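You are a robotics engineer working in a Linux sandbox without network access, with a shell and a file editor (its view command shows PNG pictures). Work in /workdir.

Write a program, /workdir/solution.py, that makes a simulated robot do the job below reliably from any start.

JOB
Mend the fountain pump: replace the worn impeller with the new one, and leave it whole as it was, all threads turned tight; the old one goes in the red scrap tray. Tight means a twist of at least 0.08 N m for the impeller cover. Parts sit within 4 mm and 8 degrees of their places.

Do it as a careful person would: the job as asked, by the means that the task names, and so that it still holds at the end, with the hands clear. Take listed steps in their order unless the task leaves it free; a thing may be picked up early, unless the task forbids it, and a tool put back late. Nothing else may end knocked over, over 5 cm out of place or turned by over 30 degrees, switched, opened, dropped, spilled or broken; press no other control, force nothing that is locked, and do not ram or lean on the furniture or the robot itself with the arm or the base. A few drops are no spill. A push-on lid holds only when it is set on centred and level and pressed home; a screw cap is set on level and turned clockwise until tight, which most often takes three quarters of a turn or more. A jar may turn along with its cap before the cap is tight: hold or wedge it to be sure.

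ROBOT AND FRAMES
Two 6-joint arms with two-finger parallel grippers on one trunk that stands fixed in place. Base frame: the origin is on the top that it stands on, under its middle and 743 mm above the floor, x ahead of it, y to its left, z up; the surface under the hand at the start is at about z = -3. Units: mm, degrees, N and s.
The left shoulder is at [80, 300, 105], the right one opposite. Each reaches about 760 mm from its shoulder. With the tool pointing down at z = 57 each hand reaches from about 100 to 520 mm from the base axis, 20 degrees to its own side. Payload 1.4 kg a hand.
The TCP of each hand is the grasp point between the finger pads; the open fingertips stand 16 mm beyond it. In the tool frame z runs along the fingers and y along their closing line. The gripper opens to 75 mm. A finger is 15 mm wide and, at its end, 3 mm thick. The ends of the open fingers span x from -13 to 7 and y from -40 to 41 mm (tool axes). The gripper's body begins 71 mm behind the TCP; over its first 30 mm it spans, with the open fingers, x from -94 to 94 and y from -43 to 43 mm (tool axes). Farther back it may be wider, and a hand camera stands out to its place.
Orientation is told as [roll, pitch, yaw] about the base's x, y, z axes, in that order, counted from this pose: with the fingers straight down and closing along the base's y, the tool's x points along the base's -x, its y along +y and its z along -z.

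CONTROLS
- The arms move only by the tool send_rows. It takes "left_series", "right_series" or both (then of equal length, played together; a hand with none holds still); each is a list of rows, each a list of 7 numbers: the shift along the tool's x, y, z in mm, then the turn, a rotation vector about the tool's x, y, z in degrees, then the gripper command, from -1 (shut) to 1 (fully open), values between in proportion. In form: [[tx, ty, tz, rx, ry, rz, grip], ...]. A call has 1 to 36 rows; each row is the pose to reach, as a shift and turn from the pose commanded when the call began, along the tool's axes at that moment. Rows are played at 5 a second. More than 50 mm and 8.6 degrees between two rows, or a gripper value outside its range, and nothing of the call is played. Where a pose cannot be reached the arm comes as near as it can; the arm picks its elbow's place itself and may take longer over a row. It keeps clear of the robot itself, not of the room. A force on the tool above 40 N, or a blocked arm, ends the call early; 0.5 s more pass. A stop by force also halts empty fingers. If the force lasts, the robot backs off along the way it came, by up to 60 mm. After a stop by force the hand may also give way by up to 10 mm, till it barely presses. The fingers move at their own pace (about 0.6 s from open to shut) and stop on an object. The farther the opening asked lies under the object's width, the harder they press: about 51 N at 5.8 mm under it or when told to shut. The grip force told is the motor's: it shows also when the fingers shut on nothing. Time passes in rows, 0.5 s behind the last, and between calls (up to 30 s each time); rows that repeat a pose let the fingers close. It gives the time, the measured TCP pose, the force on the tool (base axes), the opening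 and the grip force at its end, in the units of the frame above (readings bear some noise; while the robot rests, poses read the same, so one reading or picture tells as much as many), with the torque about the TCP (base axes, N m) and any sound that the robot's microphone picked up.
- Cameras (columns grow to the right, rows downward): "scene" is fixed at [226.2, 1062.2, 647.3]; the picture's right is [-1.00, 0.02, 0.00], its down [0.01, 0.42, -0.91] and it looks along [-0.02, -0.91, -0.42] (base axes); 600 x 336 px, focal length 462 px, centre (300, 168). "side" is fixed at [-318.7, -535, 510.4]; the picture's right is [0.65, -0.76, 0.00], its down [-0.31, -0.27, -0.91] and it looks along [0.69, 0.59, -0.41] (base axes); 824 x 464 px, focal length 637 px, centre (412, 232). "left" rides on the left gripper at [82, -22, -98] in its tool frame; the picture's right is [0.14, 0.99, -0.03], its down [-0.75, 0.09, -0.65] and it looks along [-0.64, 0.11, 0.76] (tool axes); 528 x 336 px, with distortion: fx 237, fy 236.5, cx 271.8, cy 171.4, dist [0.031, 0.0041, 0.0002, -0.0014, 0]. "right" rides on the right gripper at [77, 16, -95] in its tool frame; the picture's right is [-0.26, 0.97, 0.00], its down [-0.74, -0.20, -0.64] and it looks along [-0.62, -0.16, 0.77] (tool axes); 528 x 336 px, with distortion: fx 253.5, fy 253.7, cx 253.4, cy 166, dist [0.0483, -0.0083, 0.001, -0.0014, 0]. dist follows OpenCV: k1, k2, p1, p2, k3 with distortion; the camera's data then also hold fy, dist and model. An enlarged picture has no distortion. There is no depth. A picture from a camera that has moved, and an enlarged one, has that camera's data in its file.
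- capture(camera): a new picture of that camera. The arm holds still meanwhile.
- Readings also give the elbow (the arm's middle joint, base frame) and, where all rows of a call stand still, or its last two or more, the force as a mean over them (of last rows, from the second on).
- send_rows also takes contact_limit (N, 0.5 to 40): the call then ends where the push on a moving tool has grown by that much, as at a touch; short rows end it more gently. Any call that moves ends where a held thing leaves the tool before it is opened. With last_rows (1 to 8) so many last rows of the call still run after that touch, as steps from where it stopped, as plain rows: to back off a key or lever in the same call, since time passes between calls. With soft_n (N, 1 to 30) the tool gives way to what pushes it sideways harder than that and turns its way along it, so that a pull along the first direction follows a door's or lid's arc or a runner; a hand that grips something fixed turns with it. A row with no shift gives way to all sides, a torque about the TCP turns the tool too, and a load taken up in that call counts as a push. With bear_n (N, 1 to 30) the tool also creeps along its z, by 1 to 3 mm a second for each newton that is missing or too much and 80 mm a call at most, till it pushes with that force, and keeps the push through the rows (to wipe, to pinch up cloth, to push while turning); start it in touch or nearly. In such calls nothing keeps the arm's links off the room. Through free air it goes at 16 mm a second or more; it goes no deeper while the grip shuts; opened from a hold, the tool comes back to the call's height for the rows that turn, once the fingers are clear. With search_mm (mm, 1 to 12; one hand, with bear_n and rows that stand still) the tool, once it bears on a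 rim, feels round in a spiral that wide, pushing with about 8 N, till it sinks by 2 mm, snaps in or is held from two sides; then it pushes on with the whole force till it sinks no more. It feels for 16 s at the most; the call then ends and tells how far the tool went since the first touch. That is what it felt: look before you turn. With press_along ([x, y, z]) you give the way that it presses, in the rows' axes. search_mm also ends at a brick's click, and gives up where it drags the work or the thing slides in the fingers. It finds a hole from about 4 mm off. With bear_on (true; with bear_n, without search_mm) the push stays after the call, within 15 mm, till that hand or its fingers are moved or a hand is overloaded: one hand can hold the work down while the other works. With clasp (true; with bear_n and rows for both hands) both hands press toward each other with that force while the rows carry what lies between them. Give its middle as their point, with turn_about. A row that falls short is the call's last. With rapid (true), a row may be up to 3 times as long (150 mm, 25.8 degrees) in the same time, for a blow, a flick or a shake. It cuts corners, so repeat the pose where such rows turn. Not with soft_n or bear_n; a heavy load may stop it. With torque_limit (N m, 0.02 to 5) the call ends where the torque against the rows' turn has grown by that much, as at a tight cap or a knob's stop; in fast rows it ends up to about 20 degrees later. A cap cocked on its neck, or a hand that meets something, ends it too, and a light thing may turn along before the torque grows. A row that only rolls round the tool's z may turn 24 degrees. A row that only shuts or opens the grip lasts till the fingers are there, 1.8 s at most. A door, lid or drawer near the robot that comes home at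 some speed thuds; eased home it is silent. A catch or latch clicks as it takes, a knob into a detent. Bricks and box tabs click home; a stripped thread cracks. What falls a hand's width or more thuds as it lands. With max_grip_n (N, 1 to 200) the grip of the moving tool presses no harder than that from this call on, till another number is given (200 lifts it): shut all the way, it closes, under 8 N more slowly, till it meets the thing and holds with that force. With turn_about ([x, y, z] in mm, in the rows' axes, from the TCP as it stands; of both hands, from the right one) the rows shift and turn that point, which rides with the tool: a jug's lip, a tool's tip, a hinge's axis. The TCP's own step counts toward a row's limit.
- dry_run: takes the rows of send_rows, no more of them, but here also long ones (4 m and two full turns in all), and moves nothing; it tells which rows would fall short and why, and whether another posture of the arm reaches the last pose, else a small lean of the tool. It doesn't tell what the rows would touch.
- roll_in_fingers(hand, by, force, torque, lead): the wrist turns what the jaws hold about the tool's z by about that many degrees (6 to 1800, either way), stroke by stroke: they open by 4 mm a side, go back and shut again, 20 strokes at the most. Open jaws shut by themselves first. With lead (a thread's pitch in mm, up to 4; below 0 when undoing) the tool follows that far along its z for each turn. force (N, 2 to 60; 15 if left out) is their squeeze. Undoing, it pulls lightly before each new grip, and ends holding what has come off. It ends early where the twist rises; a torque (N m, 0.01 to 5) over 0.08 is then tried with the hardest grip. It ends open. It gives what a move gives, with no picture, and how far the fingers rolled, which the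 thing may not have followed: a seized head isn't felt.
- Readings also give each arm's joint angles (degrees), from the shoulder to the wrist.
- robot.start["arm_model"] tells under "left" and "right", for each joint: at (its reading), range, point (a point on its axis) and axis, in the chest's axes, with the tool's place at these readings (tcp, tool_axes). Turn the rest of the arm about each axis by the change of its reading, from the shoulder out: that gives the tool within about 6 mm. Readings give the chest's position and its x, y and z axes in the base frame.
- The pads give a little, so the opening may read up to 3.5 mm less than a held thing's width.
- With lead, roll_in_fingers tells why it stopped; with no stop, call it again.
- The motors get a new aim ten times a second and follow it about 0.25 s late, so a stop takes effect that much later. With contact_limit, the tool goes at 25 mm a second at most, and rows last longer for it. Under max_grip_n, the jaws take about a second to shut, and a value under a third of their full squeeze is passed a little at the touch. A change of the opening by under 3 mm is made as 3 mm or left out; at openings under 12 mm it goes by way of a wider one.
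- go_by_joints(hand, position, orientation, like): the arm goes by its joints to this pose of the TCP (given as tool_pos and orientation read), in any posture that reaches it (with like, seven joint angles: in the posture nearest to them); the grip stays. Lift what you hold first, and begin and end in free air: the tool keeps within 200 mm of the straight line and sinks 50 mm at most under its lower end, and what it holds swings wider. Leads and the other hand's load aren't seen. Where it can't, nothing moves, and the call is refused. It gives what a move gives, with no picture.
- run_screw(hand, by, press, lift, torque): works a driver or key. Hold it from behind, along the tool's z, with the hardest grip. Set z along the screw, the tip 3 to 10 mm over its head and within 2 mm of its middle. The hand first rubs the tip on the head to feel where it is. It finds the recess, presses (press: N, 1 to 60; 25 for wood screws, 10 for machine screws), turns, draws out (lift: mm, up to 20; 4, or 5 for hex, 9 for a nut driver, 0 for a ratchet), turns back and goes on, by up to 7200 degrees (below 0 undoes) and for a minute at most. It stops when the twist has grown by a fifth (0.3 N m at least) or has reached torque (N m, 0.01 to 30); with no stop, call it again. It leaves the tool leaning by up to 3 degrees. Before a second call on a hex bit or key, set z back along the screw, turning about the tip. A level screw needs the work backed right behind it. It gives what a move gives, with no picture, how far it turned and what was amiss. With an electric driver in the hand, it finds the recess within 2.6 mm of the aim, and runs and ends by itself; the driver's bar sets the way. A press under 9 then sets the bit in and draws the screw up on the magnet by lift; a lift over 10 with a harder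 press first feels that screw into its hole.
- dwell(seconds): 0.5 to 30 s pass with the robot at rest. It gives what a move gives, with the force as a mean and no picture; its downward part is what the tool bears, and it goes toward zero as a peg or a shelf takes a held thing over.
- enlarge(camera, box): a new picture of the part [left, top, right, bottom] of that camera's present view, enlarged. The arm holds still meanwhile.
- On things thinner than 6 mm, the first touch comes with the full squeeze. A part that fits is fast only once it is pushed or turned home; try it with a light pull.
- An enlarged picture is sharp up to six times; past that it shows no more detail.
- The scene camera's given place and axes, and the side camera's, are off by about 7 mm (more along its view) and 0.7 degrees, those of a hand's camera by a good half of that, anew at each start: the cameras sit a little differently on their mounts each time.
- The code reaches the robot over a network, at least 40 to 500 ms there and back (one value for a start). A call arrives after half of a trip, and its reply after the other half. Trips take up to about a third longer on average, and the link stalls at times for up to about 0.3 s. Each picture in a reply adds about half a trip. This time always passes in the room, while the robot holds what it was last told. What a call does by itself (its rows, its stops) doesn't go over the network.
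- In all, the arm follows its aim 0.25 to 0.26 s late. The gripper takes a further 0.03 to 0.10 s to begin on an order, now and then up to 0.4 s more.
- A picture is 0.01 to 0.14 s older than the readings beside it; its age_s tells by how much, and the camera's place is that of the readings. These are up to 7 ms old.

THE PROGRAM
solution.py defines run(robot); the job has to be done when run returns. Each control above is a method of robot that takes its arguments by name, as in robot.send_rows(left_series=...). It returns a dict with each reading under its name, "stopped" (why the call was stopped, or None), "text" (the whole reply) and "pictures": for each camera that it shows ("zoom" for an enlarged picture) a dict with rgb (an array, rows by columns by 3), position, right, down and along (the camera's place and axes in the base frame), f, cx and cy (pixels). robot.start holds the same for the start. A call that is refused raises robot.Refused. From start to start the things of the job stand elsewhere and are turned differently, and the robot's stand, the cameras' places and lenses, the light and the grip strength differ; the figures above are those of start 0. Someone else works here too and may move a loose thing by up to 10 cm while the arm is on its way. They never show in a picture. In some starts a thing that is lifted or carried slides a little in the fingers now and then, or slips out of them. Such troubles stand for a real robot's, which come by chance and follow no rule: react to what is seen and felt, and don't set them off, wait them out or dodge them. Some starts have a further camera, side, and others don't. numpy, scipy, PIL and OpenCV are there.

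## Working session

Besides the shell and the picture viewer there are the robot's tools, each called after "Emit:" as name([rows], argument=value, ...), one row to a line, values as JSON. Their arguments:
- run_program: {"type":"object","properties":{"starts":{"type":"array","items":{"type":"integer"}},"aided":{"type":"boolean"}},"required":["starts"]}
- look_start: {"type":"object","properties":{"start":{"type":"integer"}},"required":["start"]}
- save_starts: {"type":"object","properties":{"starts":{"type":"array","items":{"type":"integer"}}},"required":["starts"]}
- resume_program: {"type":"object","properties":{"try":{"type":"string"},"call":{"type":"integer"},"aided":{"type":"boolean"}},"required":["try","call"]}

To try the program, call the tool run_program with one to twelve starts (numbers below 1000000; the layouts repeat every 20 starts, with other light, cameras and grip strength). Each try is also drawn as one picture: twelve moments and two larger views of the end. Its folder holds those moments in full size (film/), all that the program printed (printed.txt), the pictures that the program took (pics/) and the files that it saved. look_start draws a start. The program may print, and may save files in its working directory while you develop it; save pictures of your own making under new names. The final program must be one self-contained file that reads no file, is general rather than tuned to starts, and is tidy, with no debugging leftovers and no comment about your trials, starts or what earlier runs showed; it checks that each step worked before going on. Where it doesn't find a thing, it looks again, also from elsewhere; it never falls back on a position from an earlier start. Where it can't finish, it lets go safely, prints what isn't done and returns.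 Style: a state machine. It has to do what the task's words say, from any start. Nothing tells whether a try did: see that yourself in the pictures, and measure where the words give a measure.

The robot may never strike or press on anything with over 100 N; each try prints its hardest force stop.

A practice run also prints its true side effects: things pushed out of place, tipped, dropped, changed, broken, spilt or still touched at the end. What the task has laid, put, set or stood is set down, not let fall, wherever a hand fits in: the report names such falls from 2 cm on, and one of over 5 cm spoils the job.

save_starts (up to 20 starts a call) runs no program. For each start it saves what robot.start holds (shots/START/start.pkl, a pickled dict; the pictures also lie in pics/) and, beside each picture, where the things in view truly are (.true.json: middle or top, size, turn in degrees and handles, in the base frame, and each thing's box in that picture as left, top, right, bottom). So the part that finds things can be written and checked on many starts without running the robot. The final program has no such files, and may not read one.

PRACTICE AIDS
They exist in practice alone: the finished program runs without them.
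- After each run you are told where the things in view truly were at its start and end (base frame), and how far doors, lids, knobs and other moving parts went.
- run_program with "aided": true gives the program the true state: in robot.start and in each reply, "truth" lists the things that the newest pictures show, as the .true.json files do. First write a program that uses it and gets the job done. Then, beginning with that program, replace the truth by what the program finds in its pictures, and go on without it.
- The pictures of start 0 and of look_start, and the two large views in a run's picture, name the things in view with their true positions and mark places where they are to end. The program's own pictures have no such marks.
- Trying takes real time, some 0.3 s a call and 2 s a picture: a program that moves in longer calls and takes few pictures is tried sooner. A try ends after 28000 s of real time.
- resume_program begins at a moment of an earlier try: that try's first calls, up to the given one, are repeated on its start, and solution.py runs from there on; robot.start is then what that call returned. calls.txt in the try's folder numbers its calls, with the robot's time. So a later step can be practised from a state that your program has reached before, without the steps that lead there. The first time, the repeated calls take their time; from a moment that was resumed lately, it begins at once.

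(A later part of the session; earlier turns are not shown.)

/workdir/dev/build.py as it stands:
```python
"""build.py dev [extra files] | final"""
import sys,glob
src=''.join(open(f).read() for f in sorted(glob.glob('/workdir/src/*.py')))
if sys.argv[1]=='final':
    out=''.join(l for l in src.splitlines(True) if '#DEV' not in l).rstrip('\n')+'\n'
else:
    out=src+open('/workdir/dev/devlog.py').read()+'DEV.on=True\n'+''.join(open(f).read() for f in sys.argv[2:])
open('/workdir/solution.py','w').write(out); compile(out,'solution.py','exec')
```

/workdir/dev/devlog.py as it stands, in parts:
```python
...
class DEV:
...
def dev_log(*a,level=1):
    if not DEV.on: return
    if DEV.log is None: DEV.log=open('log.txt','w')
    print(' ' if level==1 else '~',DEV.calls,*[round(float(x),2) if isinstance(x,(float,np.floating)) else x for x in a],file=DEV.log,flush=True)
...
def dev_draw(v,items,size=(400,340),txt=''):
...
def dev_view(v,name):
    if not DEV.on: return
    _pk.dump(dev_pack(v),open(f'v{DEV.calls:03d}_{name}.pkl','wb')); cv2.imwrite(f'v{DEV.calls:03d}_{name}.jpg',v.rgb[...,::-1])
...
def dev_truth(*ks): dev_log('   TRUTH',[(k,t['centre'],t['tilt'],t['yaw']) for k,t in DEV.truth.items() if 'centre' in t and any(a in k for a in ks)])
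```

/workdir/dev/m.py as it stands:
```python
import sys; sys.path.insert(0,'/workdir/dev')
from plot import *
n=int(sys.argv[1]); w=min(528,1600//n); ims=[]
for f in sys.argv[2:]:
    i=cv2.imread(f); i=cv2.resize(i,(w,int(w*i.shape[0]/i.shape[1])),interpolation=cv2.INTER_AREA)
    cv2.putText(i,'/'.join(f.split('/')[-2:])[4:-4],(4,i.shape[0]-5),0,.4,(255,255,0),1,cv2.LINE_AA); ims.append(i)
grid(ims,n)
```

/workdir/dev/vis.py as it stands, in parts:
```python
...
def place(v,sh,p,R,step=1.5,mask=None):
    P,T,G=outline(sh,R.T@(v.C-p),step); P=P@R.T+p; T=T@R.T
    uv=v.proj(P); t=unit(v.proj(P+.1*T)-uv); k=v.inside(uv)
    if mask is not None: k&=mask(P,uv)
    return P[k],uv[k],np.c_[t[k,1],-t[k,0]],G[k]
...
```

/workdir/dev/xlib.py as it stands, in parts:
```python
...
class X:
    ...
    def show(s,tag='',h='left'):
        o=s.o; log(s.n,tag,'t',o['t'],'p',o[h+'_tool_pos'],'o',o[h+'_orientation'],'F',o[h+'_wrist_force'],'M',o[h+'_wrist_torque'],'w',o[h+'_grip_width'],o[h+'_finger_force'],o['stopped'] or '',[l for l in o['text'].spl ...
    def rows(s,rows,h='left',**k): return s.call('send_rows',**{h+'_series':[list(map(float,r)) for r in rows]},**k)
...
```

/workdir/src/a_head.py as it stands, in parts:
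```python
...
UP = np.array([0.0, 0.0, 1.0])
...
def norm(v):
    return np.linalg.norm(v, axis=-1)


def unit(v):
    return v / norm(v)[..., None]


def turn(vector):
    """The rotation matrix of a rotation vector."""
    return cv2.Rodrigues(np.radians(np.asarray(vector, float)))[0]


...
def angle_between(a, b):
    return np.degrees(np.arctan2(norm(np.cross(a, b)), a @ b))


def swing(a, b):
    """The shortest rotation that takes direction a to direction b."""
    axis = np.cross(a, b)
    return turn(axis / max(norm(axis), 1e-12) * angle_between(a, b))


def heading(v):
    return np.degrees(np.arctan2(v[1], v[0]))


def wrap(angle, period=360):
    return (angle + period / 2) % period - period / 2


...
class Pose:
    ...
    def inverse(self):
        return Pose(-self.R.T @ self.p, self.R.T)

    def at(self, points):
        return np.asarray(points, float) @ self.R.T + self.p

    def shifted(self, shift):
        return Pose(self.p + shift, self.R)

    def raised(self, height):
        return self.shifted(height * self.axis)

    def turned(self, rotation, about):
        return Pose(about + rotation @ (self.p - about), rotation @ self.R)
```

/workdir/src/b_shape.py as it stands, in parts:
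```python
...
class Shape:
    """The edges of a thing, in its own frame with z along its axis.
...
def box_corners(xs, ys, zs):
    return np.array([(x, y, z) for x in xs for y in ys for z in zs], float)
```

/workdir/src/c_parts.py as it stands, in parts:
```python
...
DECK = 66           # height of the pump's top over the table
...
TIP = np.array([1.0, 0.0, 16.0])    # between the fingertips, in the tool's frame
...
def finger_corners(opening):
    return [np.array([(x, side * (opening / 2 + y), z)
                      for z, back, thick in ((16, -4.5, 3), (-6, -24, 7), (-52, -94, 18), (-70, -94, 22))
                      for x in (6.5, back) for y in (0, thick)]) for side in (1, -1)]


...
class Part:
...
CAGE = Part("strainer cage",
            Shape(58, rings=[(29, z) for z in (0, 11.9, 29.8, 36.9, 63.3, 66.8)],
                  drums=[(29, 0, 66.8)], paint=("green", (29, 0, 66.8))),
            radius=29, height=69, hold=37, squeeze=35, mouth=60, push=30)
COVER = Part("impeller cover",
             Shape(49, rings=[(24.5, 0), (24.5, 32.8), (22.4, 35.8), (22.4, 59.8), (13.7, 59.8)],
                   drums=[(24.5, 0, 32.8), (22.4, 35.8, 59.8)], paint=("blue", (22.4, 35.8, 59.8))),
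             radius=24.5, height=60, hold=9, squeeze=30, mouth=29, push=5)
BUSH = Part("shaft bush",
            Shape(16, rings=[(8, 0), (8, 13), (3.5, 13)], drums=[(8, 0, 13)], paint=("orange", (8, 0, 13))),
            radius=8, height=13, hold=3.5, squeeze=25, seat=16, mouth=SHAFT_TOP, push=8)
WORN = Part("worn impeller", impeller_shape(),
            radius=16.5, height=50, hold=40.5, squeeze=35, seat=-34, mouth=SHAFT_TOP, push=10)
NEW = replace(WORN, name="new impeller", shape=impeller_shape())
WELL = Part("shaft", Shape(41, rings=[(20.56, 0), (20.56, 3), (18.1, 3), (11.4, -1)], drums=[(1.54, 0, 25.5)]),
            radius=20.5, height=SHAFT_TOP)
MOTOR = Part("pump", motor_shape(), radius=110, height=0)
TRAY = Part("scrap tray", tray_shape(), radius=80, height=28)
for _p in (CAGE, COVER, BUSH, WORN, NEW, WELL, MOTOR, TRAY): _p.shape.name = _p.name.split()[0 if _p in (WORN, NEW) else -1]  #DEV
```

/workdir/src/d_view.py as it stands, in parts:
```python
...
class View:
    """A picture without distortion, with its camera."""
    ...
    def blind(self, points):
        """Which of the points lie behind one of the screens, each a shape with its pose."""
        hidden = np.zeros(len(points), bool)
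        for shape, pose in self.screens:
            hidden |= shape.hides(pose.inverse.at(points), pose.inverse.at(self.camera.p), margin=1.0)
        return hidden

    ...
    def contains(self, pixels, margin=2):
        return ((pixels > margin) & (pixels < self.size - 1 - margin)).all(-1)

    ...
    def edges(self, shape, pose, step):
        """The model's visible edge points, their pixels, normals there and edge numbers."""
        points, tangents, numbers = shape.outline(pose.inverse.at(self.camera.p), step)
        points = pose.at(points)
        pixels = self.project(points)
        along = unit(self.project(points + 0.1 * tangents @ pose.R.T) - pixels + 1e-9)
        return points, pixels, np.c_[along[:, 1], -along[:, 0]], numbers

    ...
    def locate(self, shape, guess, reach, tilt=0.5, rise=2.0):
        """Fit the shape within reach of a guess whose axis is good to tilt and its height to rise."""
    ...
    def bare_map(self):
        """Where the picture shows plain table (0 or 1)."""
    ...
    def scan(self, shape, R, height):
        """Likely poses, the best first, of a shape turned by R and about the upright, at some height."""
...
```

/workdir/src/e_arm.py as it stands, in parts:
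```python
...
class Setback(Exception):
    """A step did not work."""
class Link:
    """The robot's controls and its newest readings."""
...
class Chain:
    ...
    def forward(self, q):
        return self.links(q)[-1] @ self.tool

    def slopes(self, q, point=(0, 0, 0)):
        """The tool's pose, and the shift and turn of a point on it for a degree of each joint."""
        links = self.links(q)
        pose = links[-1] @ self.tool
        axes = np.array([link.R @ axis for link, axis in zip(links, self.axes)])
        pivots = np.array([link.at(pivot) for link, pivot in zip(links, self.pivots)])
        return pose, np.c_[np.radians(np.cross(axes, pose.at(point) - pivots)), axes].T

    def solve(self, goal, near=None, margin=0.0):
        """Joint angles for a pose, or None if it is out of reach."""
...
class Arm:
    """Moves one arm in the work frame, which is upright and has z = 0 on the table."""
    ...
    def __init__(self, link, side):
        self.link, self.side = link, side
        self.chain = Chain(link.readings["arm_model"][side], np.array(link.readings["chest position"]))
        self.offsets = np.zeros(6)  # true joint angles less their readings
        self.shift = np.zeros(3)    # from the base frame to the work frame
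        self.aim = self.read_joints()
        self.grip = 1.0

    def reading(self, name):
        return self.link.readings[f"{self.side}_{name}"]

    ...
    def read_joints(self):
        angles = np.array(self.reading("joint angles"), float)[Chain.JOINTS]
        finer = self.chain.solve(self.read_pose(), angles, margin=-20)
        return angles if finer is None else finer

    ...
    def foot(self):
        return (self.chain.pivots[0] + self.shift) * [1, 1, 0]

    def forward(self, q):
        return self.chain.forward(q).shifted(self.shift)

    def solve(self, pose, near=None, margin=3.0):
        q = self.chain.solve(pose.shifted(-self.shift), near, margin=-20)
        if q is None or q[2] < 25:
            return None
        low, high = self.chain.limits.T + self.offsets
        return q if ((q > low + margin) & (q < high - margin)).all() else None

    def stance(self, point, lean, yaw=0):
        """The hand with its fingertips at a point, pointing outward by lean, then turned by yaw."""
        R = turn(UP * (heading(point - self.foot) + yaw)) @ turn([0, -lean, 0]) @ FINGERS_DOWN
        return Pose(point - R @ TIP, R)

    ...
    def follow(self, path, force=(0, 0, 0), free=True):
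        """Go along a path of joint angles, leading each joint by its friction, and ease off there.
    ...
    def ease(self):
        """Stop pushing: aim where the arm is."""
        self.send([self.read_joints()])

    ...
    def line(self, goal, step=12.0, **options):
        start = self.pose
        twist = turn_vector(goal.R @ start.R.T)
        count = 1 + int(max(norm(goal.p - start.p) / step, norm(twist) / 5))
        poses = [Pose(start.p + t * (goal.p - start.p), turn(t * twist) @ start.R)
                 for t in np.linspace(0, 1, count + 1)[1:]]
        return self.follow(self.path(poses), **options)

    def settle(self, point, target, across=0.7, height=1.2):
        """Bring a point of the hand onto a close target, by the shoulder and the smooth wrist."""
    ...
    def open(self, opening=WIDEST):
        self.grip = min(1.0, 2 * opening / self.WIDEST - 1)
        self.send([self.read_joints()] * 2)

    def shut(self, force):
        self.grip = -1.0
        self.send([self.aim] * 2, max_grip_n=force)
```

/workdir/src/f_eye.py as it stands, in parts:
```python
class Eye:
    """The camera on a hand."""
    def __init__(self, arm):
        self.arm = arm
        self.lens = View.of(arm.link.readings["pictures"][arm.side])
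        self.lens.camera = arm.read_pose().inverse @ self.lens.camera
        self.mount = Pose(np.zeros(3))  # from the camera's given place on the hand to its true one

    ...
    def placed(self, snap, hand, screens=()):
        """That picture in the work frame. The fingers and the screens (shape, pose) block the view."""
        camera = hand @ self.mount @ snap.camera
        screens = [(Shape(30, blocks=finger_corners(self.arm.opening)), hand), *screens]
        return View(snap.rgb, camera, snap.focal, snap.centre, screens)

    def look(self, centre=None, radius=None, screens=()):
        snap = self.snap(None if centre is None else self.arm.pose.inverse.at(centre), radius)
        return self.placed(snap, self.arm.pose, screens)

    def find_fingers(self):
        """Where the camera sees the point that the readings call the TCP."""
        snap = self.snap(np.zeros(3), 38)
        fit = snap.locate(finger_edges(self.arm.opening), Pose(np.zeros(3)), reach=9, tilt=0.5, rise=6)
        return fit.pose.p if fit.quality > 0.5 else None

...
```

```bash
cd /workdir && cat > src/g_bench.py <<'E'
# ------------------------------------------------------------------- bench

class Bench:
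    """What is known of the things on the table."""

    FIXTURES = [((0, 0), 75, 400)] + [((60, y), 55, 70) for y in (-370, -300, -230, 230, 300, 370)]

    def __init__(self):
        self.places = {}
        self.stack = [MOTOR, WELL, WORN, BUSH, COVER, CAGE]     # what shares the shaft's axis

    def seat(self, part):
        return Pose([*self.places[MOTOR].p[:2], DECK + part.seat])

    def note(self, part, pose):
        """Take a sighting of an upright part. One part of the pump tells where the others are."""
        self.places[part] = Pose(pose.p, turn(UP * heading(pose.R[:, 0])))
        if part in self.stack:
            for other in self.stack:
                R = self.places[other].R if other in self.places else np.eye(3)
                self.places[other] = Pose([*pose.p[:2], DECK + other.seat], R)

    def take(self, part):
        self.places.pop(part, None)
        if part in self.stack:
            self.stack.remove(part)

    def obstacles(self, skip=()):
        """Upright drums (centre, radius, top) that cover the things."""
        drums = list(self.FIXTURES)
        for part, pose in self.places.items():
            if part in skip:
                continue
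            if part is MOTOR:
                own = [(x, y, 26, 0) for x in range(-18, 91, 27) for y in (-21, 21)] + [(87, 0, 15, 31)]
            elif part is TRAY:
                own = [(x, y, 33, part.height) for x in (-40, 0, 40) for y in (-25, 25)]
            else:
                own = [(0, 0, part.radius, part.height)]
            drums += [(pose.at([x, y, 0])[:2], radius, pose.p[2] + top) for x, y, radius, top in own]
        return drums

    def clearance(self, points, skip=()):
        """The least gap between the points and the table or a thing on it."""
        centres, radii, tops = (np.array(column)[:, None] for column in zip(*self.obstacles(skip)))
        gaps = np.maximum(norm(points[:, :2] - centres) - radii, points[:, 2] - tops)
        return min(gaps.min(), points[:, 2].min())

    def screens(self, part):
        """The things that may hide a part."""
        return [(other.shape, pose) for other, pose in self.places.items()
                if other not in (part, TRAY, WELL)]

    def free_spots(self, foot):
        """Places to set a part down, for the arm that stands at foot; the best first."""
        spots = np.array([(x, y, 0.0) for x in range(150, 341, 10) for y in range(-400, 401, 10)])
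        spots = spots[(norm(spots - foot) > 215) & (norm(spots - foot) < 370)]
        room = np.min([norm(spots[:, :2] - centre) - radius for centre, radius, _ in self.obstacles()], axis=0)
        cost = norm(spots - self.places[MOTOR].p) / 10 + abs(norm(spots - foot) - 280) / 8 - np.minimum(room, 95)
        return spots[np.argsort(cost)][room[np.argsort(cost)] > 50]


E
cat > src/h_hand.py <<'E'
# ------------------------------------------------------------------- hands

FOUND = 0.42    # least quality of a fit that counts as a sighting
LEANS = (15, 20, 25, 30, 35)


class Hand:
    """An arm with its camera, and what it can do with one part."""

    def __init__(self, link, side, bench):
        self.arm = Arm(link, side)
        self.eye = Eye(self.arm)
        self.bench = bench
        self.calibrated = False
        self.part = None    # what the fingers hold
        self.grasp = None   # its pose in the tool's frame

    @property
    def held(self):
        return self.arm.pose @ self.grasp

    def distance(self, point):
        return norm((point - self.arm.foot)[:2])

    # -- moving

    def body(self, opening):
        """Points, in the tool's frame, all over the fingers, gripper, camera and held part."""
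        fingers = [np.vstack(np.linspace(c[:-4], c[4:], 5)) for c in finger_corners(opening)]
        points = [*fingers, box_corners((-94, -70, -45), range(-80, 81, 20), (-70,)),
                  box_corners((20, 45, 70, 100), (-38, 0, 38), (-80,))]
        if self.part:
            ring = [self.part.radius * turn(UP * angle)[0] for angle in range(0, 360, 45)]
            points += [self.grasp.at(ring + z * UP) for z in (0, self.part.height)]
        return np.vstack(points)

    def lifted(self, pose, height):
        """Joint angles that raise a pose by a height, leaning the hand outward if it has to."""
        sideways = np.cross(unit((pose.p - self.arm.foot) * [1, 1, 0]), UP)
        for lean in range(0, 50, 8):
            q = self.arm.solve(Pose(pose.p + max(height, 0) * UP, turn(lean * sideways) @ pose.R), margin=1)
            if q is not None:
                return q
        return None

    def travel(self, goal):
        """Go to a pose, over whatever stands in between."""
        arm, body = self.arm, self.body(self.arm.opening)
        ends, last = (arm.pose, goal), arm.solve(goal, margin=1)
        if last is None:
            raise Setback(f"the {arm.side} hand cannot reach {goal.p.round()}")
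        gaps = [self.bench.clearance(end.at(body)) for end in ends]
        for level in (0, 85, 110, 135, 160, 185, 210)[int(norm((goal.p - arm.pose.p)[:2]) > 90):]:
            stops = [arm.joints, *(self.lifted(end, level - end.at(body)[:, 2].min()) for end in ends), last]
            stops = [q for q in stops if q is not None]
            path = [q for a, b in zip(stops, stops[1:]) if abs(b - a).max() > 0.05
                    for q in np.linspace(a, b, 2 + int(abs(b - a).max() / 4.5))[1:]] or [last]
            if all(self.bench.clearance(pose.at(body)) + 3
                   > min(22, *(gap + 0.25 * norm(pose.p - end.p) for gap, end in zip(gaps, ends)))
                   for pose in map(arm.forward, path)):
                arm.follow(path)
                return
        raise Setback(f"the {arm.side} hand has no clear way to {goal.p.round()}")

    def lookout(self, bearing, reach, height, lean):
        """A pose some degrees round toward the other arm, or None."""
        point = self.arm.foot + turn(-np.sign(self.arm.foot[1]) * bearing * UP) @ [reach, 0, height]
        poses = (self.arm.stance(point, lean + more) for more in range(0, 30, 5))
        return next((pose for pose in poses if self.arm.solve(pose) is not None), None)

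    def rest(self):
        goal = self.lookout(-5, 200, 195, 20)
        if norm(goal.p - self.arm.pose.p) > 30:
            self.travel(goal)

    def rise(self, height, **options):
        return self.arm.line(self.arm.pose.shifted(height * UP), **options)

    # -- looking

    def screens(self, part, hand):
        held = [(self.part.shape, hand @ self.grasp)] if self.part not in (None, part) else []
        return self.bench.screens(part) + held

    def vantage(self, part, place, distance, leans=(15, 25, 35, 45), yaws=(0, 30, -30, 60, -60), gap=15):
        """A pose from which the camera sees a part well, or None."""
        centre, body = place.at([0, 0, part.height / 2]), self.body(self.arm.opening)
        best, most = None, 0.45
        for yaw, lean, (slant, aside) in product(yaws, leans, ((24, 0), (20, 0.35), (20, -0.35))):
            sight = unit(np.array([-np.tan(np.radians(slant)), aside, 1]))
            R = self.arm.stance(centre, lean, yaw).R
            pose = Pose(centre - R @ (self.eye.lens.camera.p * [1, 0, 1] + distance * sight), R)
            view = self.eye.placed(self.eye.lens, pose, self.screens(part, pose))
            points, pixels, _, _ = view.edges(part.shape, place, part.shape.width / 6)
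            seen = (view.contains(pixels, 8) & ~view.blind(points)).mean()
            if seen > most and self.bench.clearance(pose.at(body)) > gap and self.arm.solve(pose) is not None:
                best, most = pose, seen + 0.1
        return best

    def face(self, part, place=None):
        """Go to where the camera sees a part."""
        for distance in np.array([0, 40, 90, 160]) + 160 + 1.3 * part.radius:
            pose = self.vantage(part, place or self.bench.places[part], distance)
            if pose:
                return self.travel(pose)
        raise Setback(f"the {self.arm.side} hand has no view of the {part.name}")

    def measure(self, part, guess, reach, tilt=0.4, rise=2.0):
        radius = np.hypot(part.radius, part.height / 2) + reach + 2 * rise
        view = self.eye.look(guess.at([0, 0, part.height / 2]), max(radius, 28), self.screens(part, self.arm.pose))
        return view.locate(part.shape, guess, reach, tilt, rise)

    def sight(self, part, reach):
        """Look for a part close to where it was; returns the fit if it is there."""
        fit = self.measure(part, self.bench.places[part], reach, rise=0.5 if part in self.bench.stack else 2.0)
        if fit.quality < FOUND:
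            return None
        self.bench.note(part, fit.pose)
        return fit

    def check_hold(self):
        """See how the part lies in the fingers."""
        part = self.part
        for reach, tilt, rise in ((4, 1.5, 1.0), (12, 7, 5.0)):
            if self.arm.opening < 5:
                break
            fit = self.measure(part, self.held, reach, tilt, rise)
            if fit.quality > FOUND:
                self.grasp = self.arm.pose.inverse @ fit.pose
                return
        raise Setback(f"the {part.name} is not in the fingers as it should be")

    def calibrate(self):
        """Learn how the arm and camera lie off their readings, from views of the fitted cage."""
        cage, fingers = self.bench.places[CAGE], self.eye.find_fingers()
        views = []

        def take_in(snap, q, *doubt):
            hand = self.arm.forward(q + self.arm.offsets)
            fit = self.eye.placed(snap, hand).locate(CAGE.shape, cage, *doubt)
            return [(q, (hand @ self.eye.mount).inverse @ fit.pose.raised(45))] * int(fit.quality > FOUND)

        sightings = []
        for lean, yaw, nearest in ((30, 0, 220), (15, 0, 190), (15, 55, 180), (15, -55, 180),
                                   (5, 100, 175), (5, -100, 175), (30, 0, 175)):
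            poses = (self.vantage(CAGE, cage, distance, (lean, lean + 8, lean + 16), (yaw, 0.6 * yaw),
                                  gap=12 if sightings else 40) for distance in range(nearest, 330, 20))
            pose = next(filter(None, poses), None)
            if pose is None:
                continue
            self.travel(pose)
            snap = self.eye.snap(self.arm.pose.inverse.at(cage.at([0, 0, 35])), 60 if sightings else 85)
            views.append((snap, self.arm.read_joints()))
            sightings += take_in(*views[-1], *((12, 1.7, 5) if sightings else (40, 4, 12)))
            if sightings:
                self.eye.calibrate(sightings, fingers, cage.at([0, 0, 45]))
        sightings = [sighting for view in views for sighting in take_in(*view, 5, 1.5, 3)]
        self.calibrated = len(sightings) >= 3 and fingers is not None
        if self.calibrated:
            self.eye.calibrate(sightings, fingers, cage.at([0, 0, 45]))

    # -- handling

    def gape(self, part):
        return min(2 * part.radius + 22, Arm.WIDEST)

    def plan_grip(self, part, lift, then=(), turns=None):
        """The hand's pose for a grip on a part, from which it can rise by lift and reach other places.

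        turns are the headings that the fingers may close along; any will do if there are none.
        """
        arm, point = self.arm, self.bench.places[part].at([0, 0, part.hold])
        yaws = (0, 20, -20, 40, -40, 65, -65, 90, -90) if turns is None else sorted(
            (wrap(angle - 90 - heading(point - arm.foot), 180) for angle in turns), key=abs)
        body = self.body(self.gape(part))
        skip = self.bench.stack[1:] if part in self.bench.stack else [part]
        for gap, yaw, lean in product((min(12, part.hold - 3), 0), yaws, LEANS):
            pose = arm.stance(point, lean, yaw)
            poses = [pose.shifted(-5 * UP), pose.shifted(lift * UP)]
            poses += [arm.stance(place + part.hold * UP, lean) for place in then]
            if (self.bench.clearance(pose.at(body), skip) > min(gap, 2 if part in self.bench.stack else gap)
                    and all(arm.solve(other) is not None for other in poses)):
                return pose
        return None

    def descend(self, part, pose):
        """Bring the open fingers round a part, at the pose planned for it."""
        self.arm.open(self.gape(part))
        self.travel(pose.shifted((part.height - part.hold + 16) * UP))
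        for height in (7, 0):
            if not self.sight(part, 6):
                raise Setback(f"the {part.name} is no longer where it was")
            point = self.bench.places[part].at([0, 0, part.hold + height])
            if height:
                self.arm.line(Pose(point - pose.R @ TIP, pose.R), step=8)
            self.arm.settle(TIP, point, height=3 if height else 1.2)

    def close_on(self, part, widths=None):
        low, high = widths or (2 * part.radius - 4.5, 2 * part.radius + 1.5)
        before = self.arm.pose
        self.arm.shut(part.squeeze)
        dev_log("  shut on", part.name, self.arm.opening, "hand moved", self.arm.pose.p - before.p)  #DEV
        if not low < self.arm.opening < high:
            raise Setback(f"the fingers did not close on the {part.name}")
        grasp = before.inverse @ self.bench.places[part]
        self.part, self.grasp = part, grasp.shifted(-grasp.at([0, 0, part.hold + 5]) * [0, 1, 0])

    def carrying(self, point, yaw=0):
        """The hand's pose that has the held part upright with its foot at a point."""
        R = swing(self.held.axis, UP) @ self.arm.pose.R
        R = turn(UP * (heading(point - self.arm.foot) + yaw + 90 - heading(R[:, 1]))) @ R
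        return Pose(point - R @ self.grasp.p, R)

    def release(self):
        """Let go of the part where it stands, and rise clear of it."""
        part = self.part
        self.arm.ease()
        self.bench.note(part, self.held)
        self.part = None
        self.arm.open(self.gape(part))
        self.rise(part.height - part.hold + 18, step=8)

    def set_down(self, point):
        """Stand the held part on a level surface."""
        part = self.part
        self.travel(self.carrying(point + 35 * UP))
        self.check_hold()
        self.arm.line(self.carrying(point + 7 * UP), step=8)
        for depth in (5, 12):
            self.arm.line(self.carrying(point - depth * UP), step=3, free=False)
            dev_log("  down", self.held.p - point)  #DEV
            if self.held.p[2] > point[2] - depth + 1.5:
                break
        self.release()
        self.bench.places[part].p[2] = point[2]
        if not self.sight(part, 8):
            raise Setback(f"the {part.name} does not stand where it was set down")

    def park(self):
        """Set the held part down on a bare piece of the table."""
        spots = self.bench.free_spots(self.arm.foot)
        for _ in range(6):
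            if not len(spots):
                break
            spot = spots[0]
            self.face(PATCH, Pose(spot))
            view = self.eye.look(screens=self.screens(PATCH, self.arm.pose))
            dev_view(view, "spot")  #DEV
            points, pixels, _, _ = view.edges(PATCH.shape, Pose(spot), 4)
            u, v = np.rint(pixels[view.contains(pixels) & ~view.blind(points)]).astype(int).T
            dev_log("  spot", spot, view.bare_map[v, u].mean())  #DEV
            if view.bare_map[v, u].mean() > 0.9:
                return self.set_down(spot)
            spots = spots[norm(spots - spot) > 45]
        raise Setback(f"there is no bare place for the {self.part.name}")

    def bear(self, force):
        """Press down (or, below zero, pull up) where the hand is."""
        q = self.arm.joints
        text = ""
        for share in (0.4, 0.7, 1):
            text += self.arm.follow([q], force=-share * force * UP, free=False)
            dev_log("   bear", share * force, "F", self.arm.reading("wrist_force"), self.held.p, np.degrees(self.held.axis[:2]))  #DEV
        return text

    def thread(self, miss):
        """Start the held part onto the pump, aiming off the axis by miss. Returns whether it went on."""
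        arm, part = self.arm, self.part
        mouth = self.bench.seat(MOTOR).at([0, 0, part.mouth]) + miss
        arm.line(self.carrying(mouth + 6 * UP), step=6)
        for _ in range(2):
            arm.settle(self.grasp.p, mouth + 6 * UP, across=0.6, height=2.5)
            self.check_hold()
        arm.settle(self.grasp.p, mouth + 6 * UP, across=0.5, height=2.5)
        dev_log("  over mouth", self.held.p - mouth, np.degrees(self.held.axis[:2]))  #DEV
        dev_snap(self, "over")  #DEV
        q = arm.joints
        stroke = np.eye(6)[1] * (mouth[2] - 8 - self.held.p[2]) / arm.chain.slopes(q, self.grasp.p)[1][2, 1]
        arm.follow(list(np.linspace(q, q + stroke, 6)[1:]), free=False)
        dev_log("  dipped", self.held.p - mouth, np.degrees(self.held.axis[:2]))  #DEV
        dev_snap(self, "dipped")  #DEV
        self.check_hold()
        return self.held.p[2] < mouth[2] - 4 and norm((self.held.p - mouth + miss)[:2]) < 4

    def slide_home(self):
        """Lower the held part along the shaft and press it onto its seat."""
        seat = self.bench.seat(self.part).p
        self.arm.line(self.carrying(seat + 7 * UP), step=5, free=False)
        dev_log("  near seat", self.held.p - seat, np.degrees(self.held.axis[:2]))  #DEV
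        if self.part.radius > 20:
            self.arm.settle(self.grasp.p, seat + 7 * UP, height=3)
        self.arm.line(self.carrying(seat - 1 * UP), step=3, free=False)
        dev_log("  at seat", self.held.p - seat, np.degrees(self.held.axis[:2]))  #DEV
        self.bear(self.part.push + 4)
        self.arm.ease()
        self.check_hold()
        dev_log("  pressed", self.held.p - seat, np.degrees(self.held.axis[:2]))  #DEV
        return self.held.p[2] - seat[2]


E
cat > src/i_job.py <<'E'
# --------------------------------------------------------------------- job

class Job:
    """The state machine."""

    def __init__(self, robot):
        self.link, self.bench = Link(robot), Bench()
        self.hands = [Hand(self.link, side, self.bench) for side in ("left", "right")]

    def use(self, hand):
        for other in self.hands:
            if other is not hand:
                other.rest()
        return hand

    def nearest(self, *points):
        hands = [hand for hand in self.hands if hand.calibrated] or self.hands
        return sorted(hands, key=lambda hand: max(hand.distance(point) for point in points))

    def search(self, part):
        """Look over the whole table for a part, with each hand and from several places."""
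        bench = self.bench
        height = DECK + part.seat if part in bench.stack else 0
        hands = self.nearest(bench.places[part].p) if part in bench.places else self.hands
        rounds = ([(35, 200, 195, 15)], [(0, 200, 195, 15), (70, 200, 195, 15)],
                  [(20, 290, 190, 15), (55, 300, 190, 15), (35, 160, 180, 5)])
        for lookouts, hand in product(rounds, hands):
            for lookout in lookouts:
                self.use(hand).travel(hand.lookout(*lookout))
                view = hand.eye.look(screens=hand.screens(part, hand.arm.pose))
                dev_view(view, "search")  #DEV
                for guess in view.scan(part.shape, np.eye(3), height)[:3]:
                    fit = hand.measure(part, guess, *((10, 1, 4) if hand.calibrated else (20, 4, 14)))
                    if fit.quality > FOUND:
                        return bench.note(part, fit.pose)
        raise Setback(f"the {part.name} is nowhere to be seen")

    def find(self, hand, part):
        """Look closely at a part, and search for it if it is not where it was."""
        for _ in range(3):
            self.use(hand).face(part)
            fit = hand.sight(part, 16)
            if fit:
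                return fit
            self.search(part)
        raise Setback(f"the {part.name} cannot be made out")

    def grip(self, part, lift, then=()):
        """Take hold of a part with the hand that suits it, and return that hand."""
        for hand in self.nearest(self.bench.places[part].p, *then):
            fit = self.find(hand, part)
            turns = None
            if part.shape.period:
                whole = fit.shown[-24:].reshape(6, 4)
                dev_log("  vanes", whole.round(1).tolist())  #DEV
                whole = whole.mean(1).reshape(2, 3).min(0)
                turns = [heading(fit.pose.R[:, 0]) + 60 * k for k in range(3) if part is NEW or whole[k] == whole.max()]
            pose = hand.plan_grip(part, lift, then, turns)
            if pose:
                hand.descend(part, pose)
                hand.close_on(part)
                return hand
        raise Setback(f"neither hand can get at the {part.name}")

    def draw_off(self, hand):
        part = hand.part
        hand.rise(DECK + part.mouth + 12 - hand.held.p[2], step=5, free=False)
        self.bench.take(part)
        hand.arm.ease()
        hand.check_hold()

    def fetch(self, part):
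        above = self.bench.seat(MOTOR).at([0, 0, part.mouth + 22])
        hand = self.grip(part, 40, [above, self.bench.seat(part).p])
        hand.rise(30, step=6)
        self.bench.take(part)
        hand.check_hold()
        return hand

    def put_on(self, hand):
        part = hand.part
        self.find(hand, self.bench.stack[-1])
        mouth = self.bench.seat(MOTOR).at([0, 0, part.mouth])
        hand.travel(hand.carrying(mouth + 20 * UP))
        for miss in [np.zeros(3)] * 3:
            if hand.thread(miss):
                return hand.slide_home()
            hand.rise(mouth[2] + 15 - hand.held.p[2], step=5)
        raise Setback(f"the {part.name} does not go onto the pump")

    # -- states

    def survey(self):
        for hand in self.hands:
            arm = hand.arm
            arm.line(arm.pose.shifted(arm.foot + [200, 0, 145] - arm.pose.p), step=25)
            hand.rest()
        self.search(CAGE)
        for hand in self.hands:
            self.use(hand).calibrate()
        hand = self.nearest(self.bench.places[CAGE].p)[0]
        self.use(hand).face(MOTOR)
        fit = hand.measure(MOTOR, self.bench.places[MOTOR], 1, rise=0.5)
        self.bench.places[MOTOR].R = turn(UP * heading(fit.pose.R[:, 0]))
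        self.search(NEW)
        self.search(TRAY)

    def remove_cage(self):
        hand = self.grip(CAGE, 75)
        self.draw_off(hand)
        hand.park()

    def twist(self, hand, yaw, force, pace=7):
        """Turn the hand about the shaft until it has a yaw, following the thread."""
        start, axis = hand.arm.pose, self.bench.seat(MOTOR).p
        by = yaw - wrap(heading(start.R[:, 1]) - 90 - heading(axis - hand.arm.foot))
        if hand.part:
            start = hand.carrying(np.r_[axis[:2], hand.held.p[2]], yaw - by)
        poses = [start.turned(turn(UP * a), axis).shifted(UP * a * 3 / 360)
                 for a in np.linspace(0, by, 2 + int(abs(by) / pace))[1:]]
        path = hand.arm.path(poses)
        hand.arm.follow(path, force=-force * UP, free=False)
        dev_log("   twist", yaw, "lag", path[-1] - hand.arm.joints, hand.held.p - axis, np.degrees(hand.held.axis[:2]), "M", hand.arm.reading("wrist_torque"), hand.arm.opening)  #DEV
        return (path[-1] - hand.arm.joints)[5]

    def regrip(self, hand, yaw, height):
        arm, seat = hand.arm, self.bench.seat(COVER).raised(height)
        lean = angle_between(arm.pose.axis, -UP)
        arm.ease()
        hand.part = None
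        arm.open()
        now = wrap(heading(arm.pose.R[:, 1]) - 90 - heading(seat.p - arm.foot))
        point = seat.at([0, 0, COVER.hold])
        arm.follow(arm.path([arm.stance(point + 3 * UP, 15, a) for a in np.linspace(now, yaw, 3 + int(abs(yaw - now) / 7))]))
        fit = hand.measure(COVER, seat, 5, 1.0, 1.5)
        dev_truth("cover", "motor")  #DEV
        self.bench.places[COVER] = seat
        arm.settle(TIP, point)
        hand.close_on(COVER)

    def remove_cover(self):
        hand = self.grip(COVER, 45)
        for stroke in range(5):
            self.regrip(hand, -100, min(3, 1.6 * stroke))
            for yaw in (-95, -90, -80, -50, 0, 50, 100):
                self.twist(hand, yaw, -2)
            hand.rise(10, step=3, free=False)
            dev_log("  lift test", hand.held.p)  #DEV
            if hand.held.p[2] > DECK + 8:
                break
        self.draw_off(hand)
        hand.park()

    def remove_bush(self):
        hand = self.grip(BUSH, 30)
        self.draw_off(hand)
        hand.park()

    def scrap_worn(self):
        tray = self.bench.places[TRAY]
        hand = self.grip(WORN, 75, [tray.p, tray.at([0, 0, 45])])
        self.draw_off(hand)
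        self.find(hand, TRAY)
        hand.set_down(self.bench.places[TRAY].at([0, 0, 4]))

    def fit(self, part):
        hand = self.fetch(part)
        self.put_on(hand)
        self.bench.stack.append(part)
        hand.release()
        fit = hand.measure(part, self.bench.places[part], 5, 1.5, 3)
        dev_truth(part.name[-6:], "bush", "motor")  #DEV

    def fit_new(self):
        self.fit(NEW)

    def fit_bush(self):
        self.fit(BUSH)

    def fit_cover(self):
        hand = self.fetch(COVER)
        self.put_on(hand)
        self.bench.stack.append(COVER)
        dev_state(self, "tighten")  #DEV
        self.tighten()

    def tighten(self):
        hand = next(hand for hand in self.hands if hand.part)
        for stroke in range(4):
            for yaw in np.arange(95 if stroke else -5, -101, -5):
                if abs(self.twist(hand, yaw, 4, pace=3)) > 2.2:
                    hand.release()
                    hand.measure(COVER, self.bench.places[COVER], 5, 1.5, 3)
                    dev_truth("cover", "motor")  #DEV
                    return
            self.regrip(hand, 100, 1.5)

    def fit_cage(self):
        self.fit(CAGE)
        self.use(None)


STATES = ["survey", "remove_cage", "remove_cover", "remove_bush", "scrap_worn", "fit_new", "fit_bush", "fit_cover", "fit_cage"]


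def run(robot):
    job = Job(robot)
    for state in STATES:
        dev_state(job, state)  #DEV
        getattr(job, state)()


E
python3 - <<'E'
p='/workdir/src/c_parts.py'; s=open(p).read()
s=s.replace('''for _p in''','''PATCH = Part("table", Shape(80, rings=[(radius, 0) for radius in range(4, 41, 6)]), radius=40, height=0)
for _p in''')
open(p,'w').write(s)
E
cat >> dev/devlog.py <<'E'
def dev_snap(hand,name):
    if not DEV.on: return
    c=hand.bench.seat(MOTOR); v=hand.eye.look(c.at([0,0,35]),50); n=f's{DEV.calls:03d}_{name}'
    cv2.imwrite(n+'.jpg',dev_draw(v,[(hand.part.shape,hand.held),(WELL.shape,c)],txt=n))
def dev_state(job,name):
    if not DEV.on: return
    dev_log('STATE',name,'t',DEV.t,'cpu',round(_time.process_time())); P=lambda p:p and (p.p.tolist(),p.R.tolist())
    d=dict(calls=DEV.calls,state=name,stack=[p.name for p in job.bench.stack],places={k.name:P(v) for k,v in job.bench.places.items()},
      hands=[dict(cal=h.calibrated,part=h.part and h.part.name,grasp=P(h.grasp),mount=P(h.eye.mount),lens=(P(h.eye.lens.camera),float(h.eye.lens.focal),h.eye.lens.centre.tolist()),offsets=h.arm.offsets.tolist(),shift=h.arm.shift.tolist(),aim=h.arm.aim.tolist(),grip=float(h.arm.grip)) for h in job.hands])
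    open(f'state_{DEV.calls:03d}_{name}.txt','w').write(repr(d))
def dev_restore(robot,d):
    parts={p.name:p for p in (CAGE,COVER,BUSH,WORN,NEW,WELL,MOTOR,TRAY)}; P=lambda a:a and Pose(a[0],np.array(a[1]))
    robot.start.setdefault('arm_model',d['arm_model']); robot.start.setdefault('chest position',d['chest'])
    robot.start['pictures']={s:dict(rgb=np.zeros((336,528,3),np.uint8),position=[0,0,0],right=[1,0,0],down=[0,1,0],along=[0,0,1],f=1,cx=0,cy=0) for s in('left','right')}
    job=Job(robot); DEV.calls=d['calls']; job.bench.stack=[parts[n] for n in d['stack']]; job.bench.places={parts[k]:P(v) for k,v in d['places'].items()}
    for h,e in zip(job.hands,d['hands']):
        h.calibrated=e['cal']; h.part=parts.get(e['part']); h.grasp=P(e['grasp']); h.eye.mount=P(e['mount']); h.eye.lens=View(h.eye.lens.rgb,P(e['lens'][0]),*e['lens'][1:])
        a=h.arm; a.offsets,a.shift,a.aim,a.grip=np.array(e['offsets']),np.array(e['shift']),np.array(e['aim']),e['grip']
    return job
E
python3 dev/build.py dev
```

```text
(no output)
```

Emit:
run_program(starts=[4,7,8], aided=true)

```text
start 4: the program crashed; ended at 317 s after 153 calls; force stops 0; side effects: pump cover is still touched; picture: runs/016_start4/film.png
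truly, at the start (base frame, mm): new impeller middle [252.0, 349.0, 20.0], turned -149.0 degrees; foam ring middle [278.0, 79.0, 109.0], turned -94.0 degrees; impeller cover middle [278.0, 79.0, 90.0], turned -94.0 degrees; strainer cage middle [278.0, 79.0, 96.0], turned -94.0 degrees; red scrap tray top [271.0, -234.0, -1.0], turned -98.0 degrees; scrap tray middle [271.0, -234.0, 9.0], turned -98.0 degrees; pump leaflet middle [587.0, 169.0, 127.0], turned -102.0 degrees; pump motor middle [275.0, 44.0, 43.0], turned -94.0 degrees
truly, at the end (base frame, mm): new impeller middle [252.0, 349.0, 20.0], turned -149.0 degrees; foam ring middle [123.0, 111.0, 106.0], turned 123.0 degrees; impeller cover middle [121.0, 108.0, 87.0], turned 123.0 degrees; strainer cage middle [318.0, 220.0, 29.0], turned -67.0 degrees; worn impeller middle [277.0, 79.0, 52.0], turned -94.0 degrees; red scrap tray top [271.0, -234.0, -1.0], turned -98.0 degrees; pump motor middle [275.0, 44.0, 43.0], turned -94.0 degrees; scrap tray middle [271.0, -234.0, 9.0], turned -98.0 degrees
Traceback (most recent call last):
  File "solution.py", line 1341, in run
    getattr(job, state)()
    ~~~~~~~~~~~~~~~~~~~^^
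  File "solution.py", line 1283, in remove_cover
    hand.park()
    ~~~~~~~~~^^
  File "solution.py", line 1084, in park
    return self.set_down(spot)
           ~~~~~~~~~~~~~^^^^^^
  File "solution.py", line 1057, in set_down
    self.travel(self.carrying(point + 35 * UP))
    ~~~~~~~~~~~^^^^^^^^^^^^^^^^^^^^^^^^^^^^^^^^
  File "solution.py", line 894, in travel
    raise Setback(f"the {arm.side} hand has no clear way to {goal.p.round()}")
<run_path>.Setback: the left hand has no clear way to [148.  54.  59.]

start 7: the program crashed; ended at 146 s after 60 calls; force stops 0; side effects: pump cage is still touched; picture: runs/016_start7/film.png
truly, at the start (base frame, mm): new impeller middle [335.0, 237.0, 23.0], turned -169.0 degrees; foam ring middle [269.0, 74.0, 112.0], turned -82.0 degrees; impeller cover middle [269.0, 74.0, 92.0], turned -82.0 degrees; strainer cage middle [269.0, 74.0, 98.0], turned -82.0 degrees; red scrap tray top [294.0, -201.0, 2.0], turned -102.0 degrees; scrap tray middle [294.0, -201.0, 12.0], turned -102.0 degrees; pump motor middle [274.0, 38.0, 46.0], turned -82.0 degrees; pump leaflet middle [578.0, -9.0, 130.0], turned -95.0 degrees
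truly, at the end (base frame, mm): new impeller middle [335.0, 237.0, 23.0], turned -169.0 degrees; foam ring middle [269.0, 74.0, 112.0], turned -82.0 degrees; impeller cover middle [269.0, 74.0, 92.0], turned -82.0 degrees; strainer cage middle [268.0, 74.0, 169.0], turned -82.0 degrees; red scrap tray top [294.0, -201.0, 2.0], turned -102.0 degrees; pump motor middle [274.0, 38.0, 46.0], turned -82.0 degrees; scrap tray middle [294.0, -201.0, 12.0], turned -102.0 degrees; pump leaflet middle [578.0, -9.0, 130.0], turned -95.0 degrees
Traceback (most recent call last):
  File "solution.py", line 1341, in run
    getattr(job, state)()
    ~~~~~~~~~~~~~~~~~~~^^
  File "solution.py", line 1242, in remove_cage
    hand.park()
    ~~~~~~~~~^^
  File "solution.py", line 1077, in park
    self.face(PATCH, Pose(spot))
    ~~~~~~~~~^^^^^^^^^^^^^^^^^^^
  File "solution.py", line 936, in face
    return self.travel(pose)
           ~~~~~~~~~~~^^^^^^
  File "solution.py", line 894, in travel
    raise Setback(f"the {arm.side} hand has no clear way to {goal.p.round()}")
<run_path>.Setback: the left hand has no clear way to [185. 108.  93.]

start 8: the program crashed; ended at 259 s after 141 calls; force stops 0; side effects: pump cover is still touched; picture: runs/016_start8/film.png
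truly, at the start (base frame, mm): new impeller middle [240.0, 138.0, 21.0], turned -1.0 degrees; foam ring middle [297.0, 3.0, 110.0], turned -77.0 degrees; impeller cover middle [297.0, 3.0, 91.0], turned -77.0 degrees; strainer cage middle [297.0, 3.0, 97.0], turned -77.0 degrees; red scrap tray top [348.0, -252.0, 0.0], turned -86.0 degrees; scrap tray middle [348.0, -252.0, 10.0], turned -86.0 degrees; pump motor middle [305.0, -31.0, 44.0], turned -77.0 degrees; pump leaflet middle [600.0, -62.0, 129.0], turned -76.0 degrees
truly, at the end (base frame, mm): new impeller middle [240.0, 138.0, 21.0], turned -1.0 degrees; shaft bushing middle [297.0, 2.0, 84.0], turned -76.0 degrees; foam ring middle [300.0, 4.0, 150.0], turned -38.0 degrees; impeller cover middle [300.0, 4.0, 131.0], turned -37.0 degrees; strainer cage middle [341.0, 206.0, 30.0], turned -43.0 degrees; worn impeller middle [297.0, 3.0, 53.0], turned -76.0 degrees; red scrap tray top [348.0, -252.0, 0.0], turned -86.0 degrees; pump motor middle [305.0, -32.0, 44.0], turned -76.0 degrees; scrap tray middle [348.0, -252.0, 10.0], turned -86.0 degrees; pump leaflet middle [600.0, -62.0, 129.0], turned -76.0 degrees
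Traceback (most recent call last):
  File "solution.py", line 1341, in run
    getattr(job, state)()
    ~~~~~~~~~~~~~~~~~~~^^
  File "solution.py", line 1283, in remove_cover
    hand.park()
    ~~~~~~~~~^^
  File "solution.py", line 1077, in park
    self.face(PATCH, Pose(spot))
    ~~~~~~~~~^^^^^^^^^^^^^^^^^^^
  File "solution.py", line 936, in face
    return self.travel(pose)
           ~~~~~~~~~~~^^^^^^
  File "solution.py", line 894, in travel
    raise Setback(f"the {arm.side} hand has no clear way to {goal.p.round()}")
<run_path>.Setback: the left hand has no clear way to [111. 120.  88.]
```

```bash
cd /workdir; wc -l src/*.py; grep -v '^~' runs/016_start8/log.txt | grep -v calibrated | sed -n '1,3p;22,200p' | sed 's/  */ /g' | cut -c1-170; python3 dev/m.py 5 $(ls runs/016_start8/f0[4-9]*_[npt]*.jpg runs/016_start8/f0[6-9]*.jpg runs/016_start8/f1*.jpg | sort -u | head -20)
```

```text
   90 src/a_head.py
   64 src/b_shape.py
   92 src/c_parts.py
  247 src/d_view.py
  212 src/e_arm.py
   64 src/f_eye.py
   62 src/g_bench.py
  300 src/h_hand.py
  212 src/i_job.py
 1343 total
 0 STATE survey t 0 cpu 0
 15 fit f015_1_cage q 0.44 at [281.61 -4.5 56.09] d [ 5.15 -5.96 -9.91] tilt [2.45 1.82]
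 16 fit f016_2_30 q 0.76 at [ 2.44 -3.82 -3.93] d [ 2.44 -3.82 -3.93] tilt [-0.05 0.34]
 40 fit f040_21_cage q 0.61 at [283.4 -3.15 66.01] d [1.79 1.35 0.01] tilt [-3.3 -1.97]
 42 fit f042_22_cage q 0.6 at [280.19 -3.69 66.72] d [-1.41 0.8 0.72] tilt [-0.25 -1.17]
 44 fit f044_23_cage q 0.6 at [282.49 -3.66 67.16] d [0.89 0.84 1.16] tilt [-0.62 -0.6 ]
 46 fit f046_24_cage q 0.54 at [282.59 -4.41 66.38] d [0.98 0.09 0.38] tilt [ 0.05 -0.39]
 46 fit f046_25_cage q 0.5 at [282.69 -3.4 66.33] d [1.09 1.09 0.33] tilt [0.7 0.25]
 46 fit f046_26_cage q 0.64 at [282.51 -5.16 65.55] d [ 0.9 -0.66 -0.45] tilt [-0.21 -0.07]
 46 fit f046_27_cage q 0.55 at [281.89 -4.79 65.23] d [ 0.28 -0.3 -0.77] tilt [-0.26 -0.22]
 46 fit f046_28_cage q 0.62 at [281.17 -4.44 65.91] d [-0.44 0.05 -0.09] tilt [-0.24 -0.04]
 46 fit f046_29_cage q 0.6 at [280.83 -4.06 66.32] d [-0.78 0.44 0.32] tilt [-0.06 -0.34]
 46 fit f046_30_cage q 0.6 at [281.78 -4.17 66.66] d [0.18 0.33 0.66] tilt [-0.18 -0.18]
 46 fit f046_31_cage q 0.53 at [282.33 -4.56 66.16] d [ 0.72 -0.06 0.16] tilt [ 0.03 -0.28]
 49 fit f049_32_pump q 0.27 at [280.79 -4.24 65.97] d [-0.82 0.26 -0.03] tilt [ 0.04 -0.04]
 52 fit f052_33_new q 0.09 at [466.75 122.01 -1.05] d [-4.51 -5.12 -1.05] tilt [-0.07 0.02]
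 53 fit f053_34_new q 0.14 at [549.86 44.88 -0.54] d [ 0.79 -4.66 -0.54] tilt [ 0.07 -0.15]
 54 fit f054_35_new q 0.13 at [448.88 106.31 -0.21] d [ 2.57 -0.91 -0.21] tilt [0.14 0.07]
 58 fit f058_36_new q 0.64 at [227.7 129.16 -4.16] d [ 0.39 6.82 -4.16] tilt [0.1 0.37]
 62 fit f062_37_tray q 0.54 at [ 331.68 -242.08 0.12] d [5. 6.24 0.12] tilt [0.46 0.41]
 62 STATE remove_cage t None cpu 16
 64 fit f064_38_cage q 0.68 at [280.52 -4.72 65.78] d [-1.09 -0.22 -0.22] tilt [-0. -0.17]
 67 fit f067_39_cage q 0.68 at [279.87 -5.15 65.9 ] d [-0.65 -0.43 -0.1 ] tilt [ 0.06 -0.12]
 69 fit f069_40_cage q 0.59 at [279.73 -4.92 66.14] d [-0.14 0.23 0.14] tilt [ 0.03 -0.05]
 78 shut on strainer cage 57.0 hand moved [ 0. -0. 0.]
 79 TEXT ['heard: pop']
 81 fit f081_41_cage q 0.52 at [280.03 -3.41 141.93] d [-0.03 -0.08 0.25] tilt [-0.32 0.38]
 83 spot [320. 200. 0.] 0.99
 85 fit f085_42_cage q 0.51 at [318.43 199.69 35.71] d [ 0.08 0.17 -0.26] tilt [-0.11 0.23]
 87 down [ 0.53 0.36 -2.35]
 91 fit f091_43_cage q 0.64 at [321.49 200.83 -2.38] d [ 0.98 0.89 -2.38] tilt [ 0.18 -0.75]
 91 STATE remove_cover t None cpu 17
 93 fit f093_44_cover q 0.78 at [281.38 -3.73 65.97] d [ 1.65 1.18 -0.03] tilt [-0.13 -0.01]
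 96 fit f096_45_cover q 0.78 at [281.47 -3.85 66.24] d [ 0.09 -0.12 0.24] tilt [-0.18 0.03]
 100 fit f100_46_cover q 0.76 at [280.12 -4.17 66.02] d [-1.35 -0.31 0.02] tilt [-0.15 0.01]
 106 shut on impeller cover 47.2 hand moved [-0.39 -0.3 0.08]
 110 fit f110_47_cover q 0.76 at [279.58 -3.67 65.21] d [-0.54 0.49 -0.79] tilt [ 0.16 -0.05]
 110 TRUTH [('impeller cover', [297.0, 3.0, 91.0], 0, -77.0), ('pump motor', [305.0, -31.0, 44.0], 0, -77.0)]
 115 shut on impeller cover 47.6 hand moved [-0.18 -0.3 0.11]
 116 twist -95 lag [ 0.07 -0.1 0.28 -0.43 -0.07 1.2 ] [0.61 0.14 0.76] [-0.05 0.03] M [-0.33, -0.13, -0.23] 47.4
 117 twist -90 lag [-0.22 -0.23 0.34 -0.53 0.2 1.44] [-1.52 -1.55 0.9 ] [0.19 0.11] M [-0.28, -0.51, -0.16] 47.4
 118 twist -80 lag [ 0.04 -0.24 0.31 -0.54 0.03 1.63] [0.35 0.11 0.82] [ 0.02 -0.06] M [-0.47, -0.44, -0.14] 47.4
 119 twist -50 lag [-0.12 -0.15 0.24 -0.36 0.03 0.86] [-0.38 -0.26 1.16] [-0.02 -0.14] M [-0.2, -0.37, -0.09] 47.4
 120 twist 0 lag [-0.34 -0.21 0.39 -0.46 0.13 0.54] [-1.9 -1.14 1.95] [ 0.16 -0.23] M [-0.02, -0.13, -0.09] 47.4
 121 twist 50 lag [-0.22 -0. -0.19 0.38 0.37 1.12] [-1.58 -1.38 1.57] [0.15 0.08] M [0.29, 0.05, -0.12] 47.4
 122 twist 100 lag [-0.22 0.06 -0.1 0.26 0.38 0.92] [-2.27 -1.79 1.88] [0.34 0.24] M [0.34, 0.11, -0.11] 47.4
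 123 lift test [277.46 -5.03 68.94]
 127 fit f127_48_cover q 0.74 at [279.16 -4.45 66.92] d [-0.96 -0.29 -0.68] tilt [ 0.18 -0.1 ]
 127 TRUTH [('impeller cover', [296.0, 3.0, 92.0], 0, 123.0), ('pump motor', [305.0, -32.0, 44.0], 0, -76.0)]
 130 shut on impeller cover 48.0 hand moved [-0.39 -0. 0.01]
 131 twist -95 lag [ 0.03 -0.13 0.32 -0.38 -0.08 0.7 ] [0.49 0.07 2.26] [-0.03 -0.04] M [-0.57, -0.37, -0.09] 48.0
 132 twist -90 lag [-0.14 -0.31 0.49 -0.5 -0.12 0.86] [-0.04 -0.78 2.52] [-0.02 -0.14] M [-0.5, -0.43, -0.11] 48.0
 133 twist -80 lag [ 0.06 -0.19 0.23 -0.33 -0.22 0.58] [0.92 0.84 2.43] [-0.1 -0.25] M [-0.34, -0.01, -0.08] 48.0
 134 twist -50 lag [-0.23 -0.32 0.49 -0.78 -0.09 0.86] [-1.15 0.22 2.78] [ 0.1 -0.48] M [-0.23, -0.31, -0.07] 48.0
 135 twist 0 lag [-0.27 0.01 -0. -0.31 0.31 0.82] [-2.57 -0.21 3.11] [ 0.25 -0.18] M [0.03, -0.1, -0.12] 48.0
 136 twist 50 lag [-0.17 -0.02 -0.09 0.08 0.71 0.94] [-2.78 -1.34 2.99] [0.55 0.17] M [0.33, 0.13, -0.1] 48.0
 137 twist 100 lag [-0.1 0.42 0.24 0.27 0.04 0.83] [ 0.57 -2.18 7.03] [-0.38 0.6 ] M [-0.02, -0.07, -0.07] 48.0
 138 lift test [282.12 -7.21 85.1 ]
 141 fit f141_49_cover q 0.69 at [283. -5.1 106.15] d [ 1.03 1.42 -0.05] tilt [-1.09 0.39]
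```

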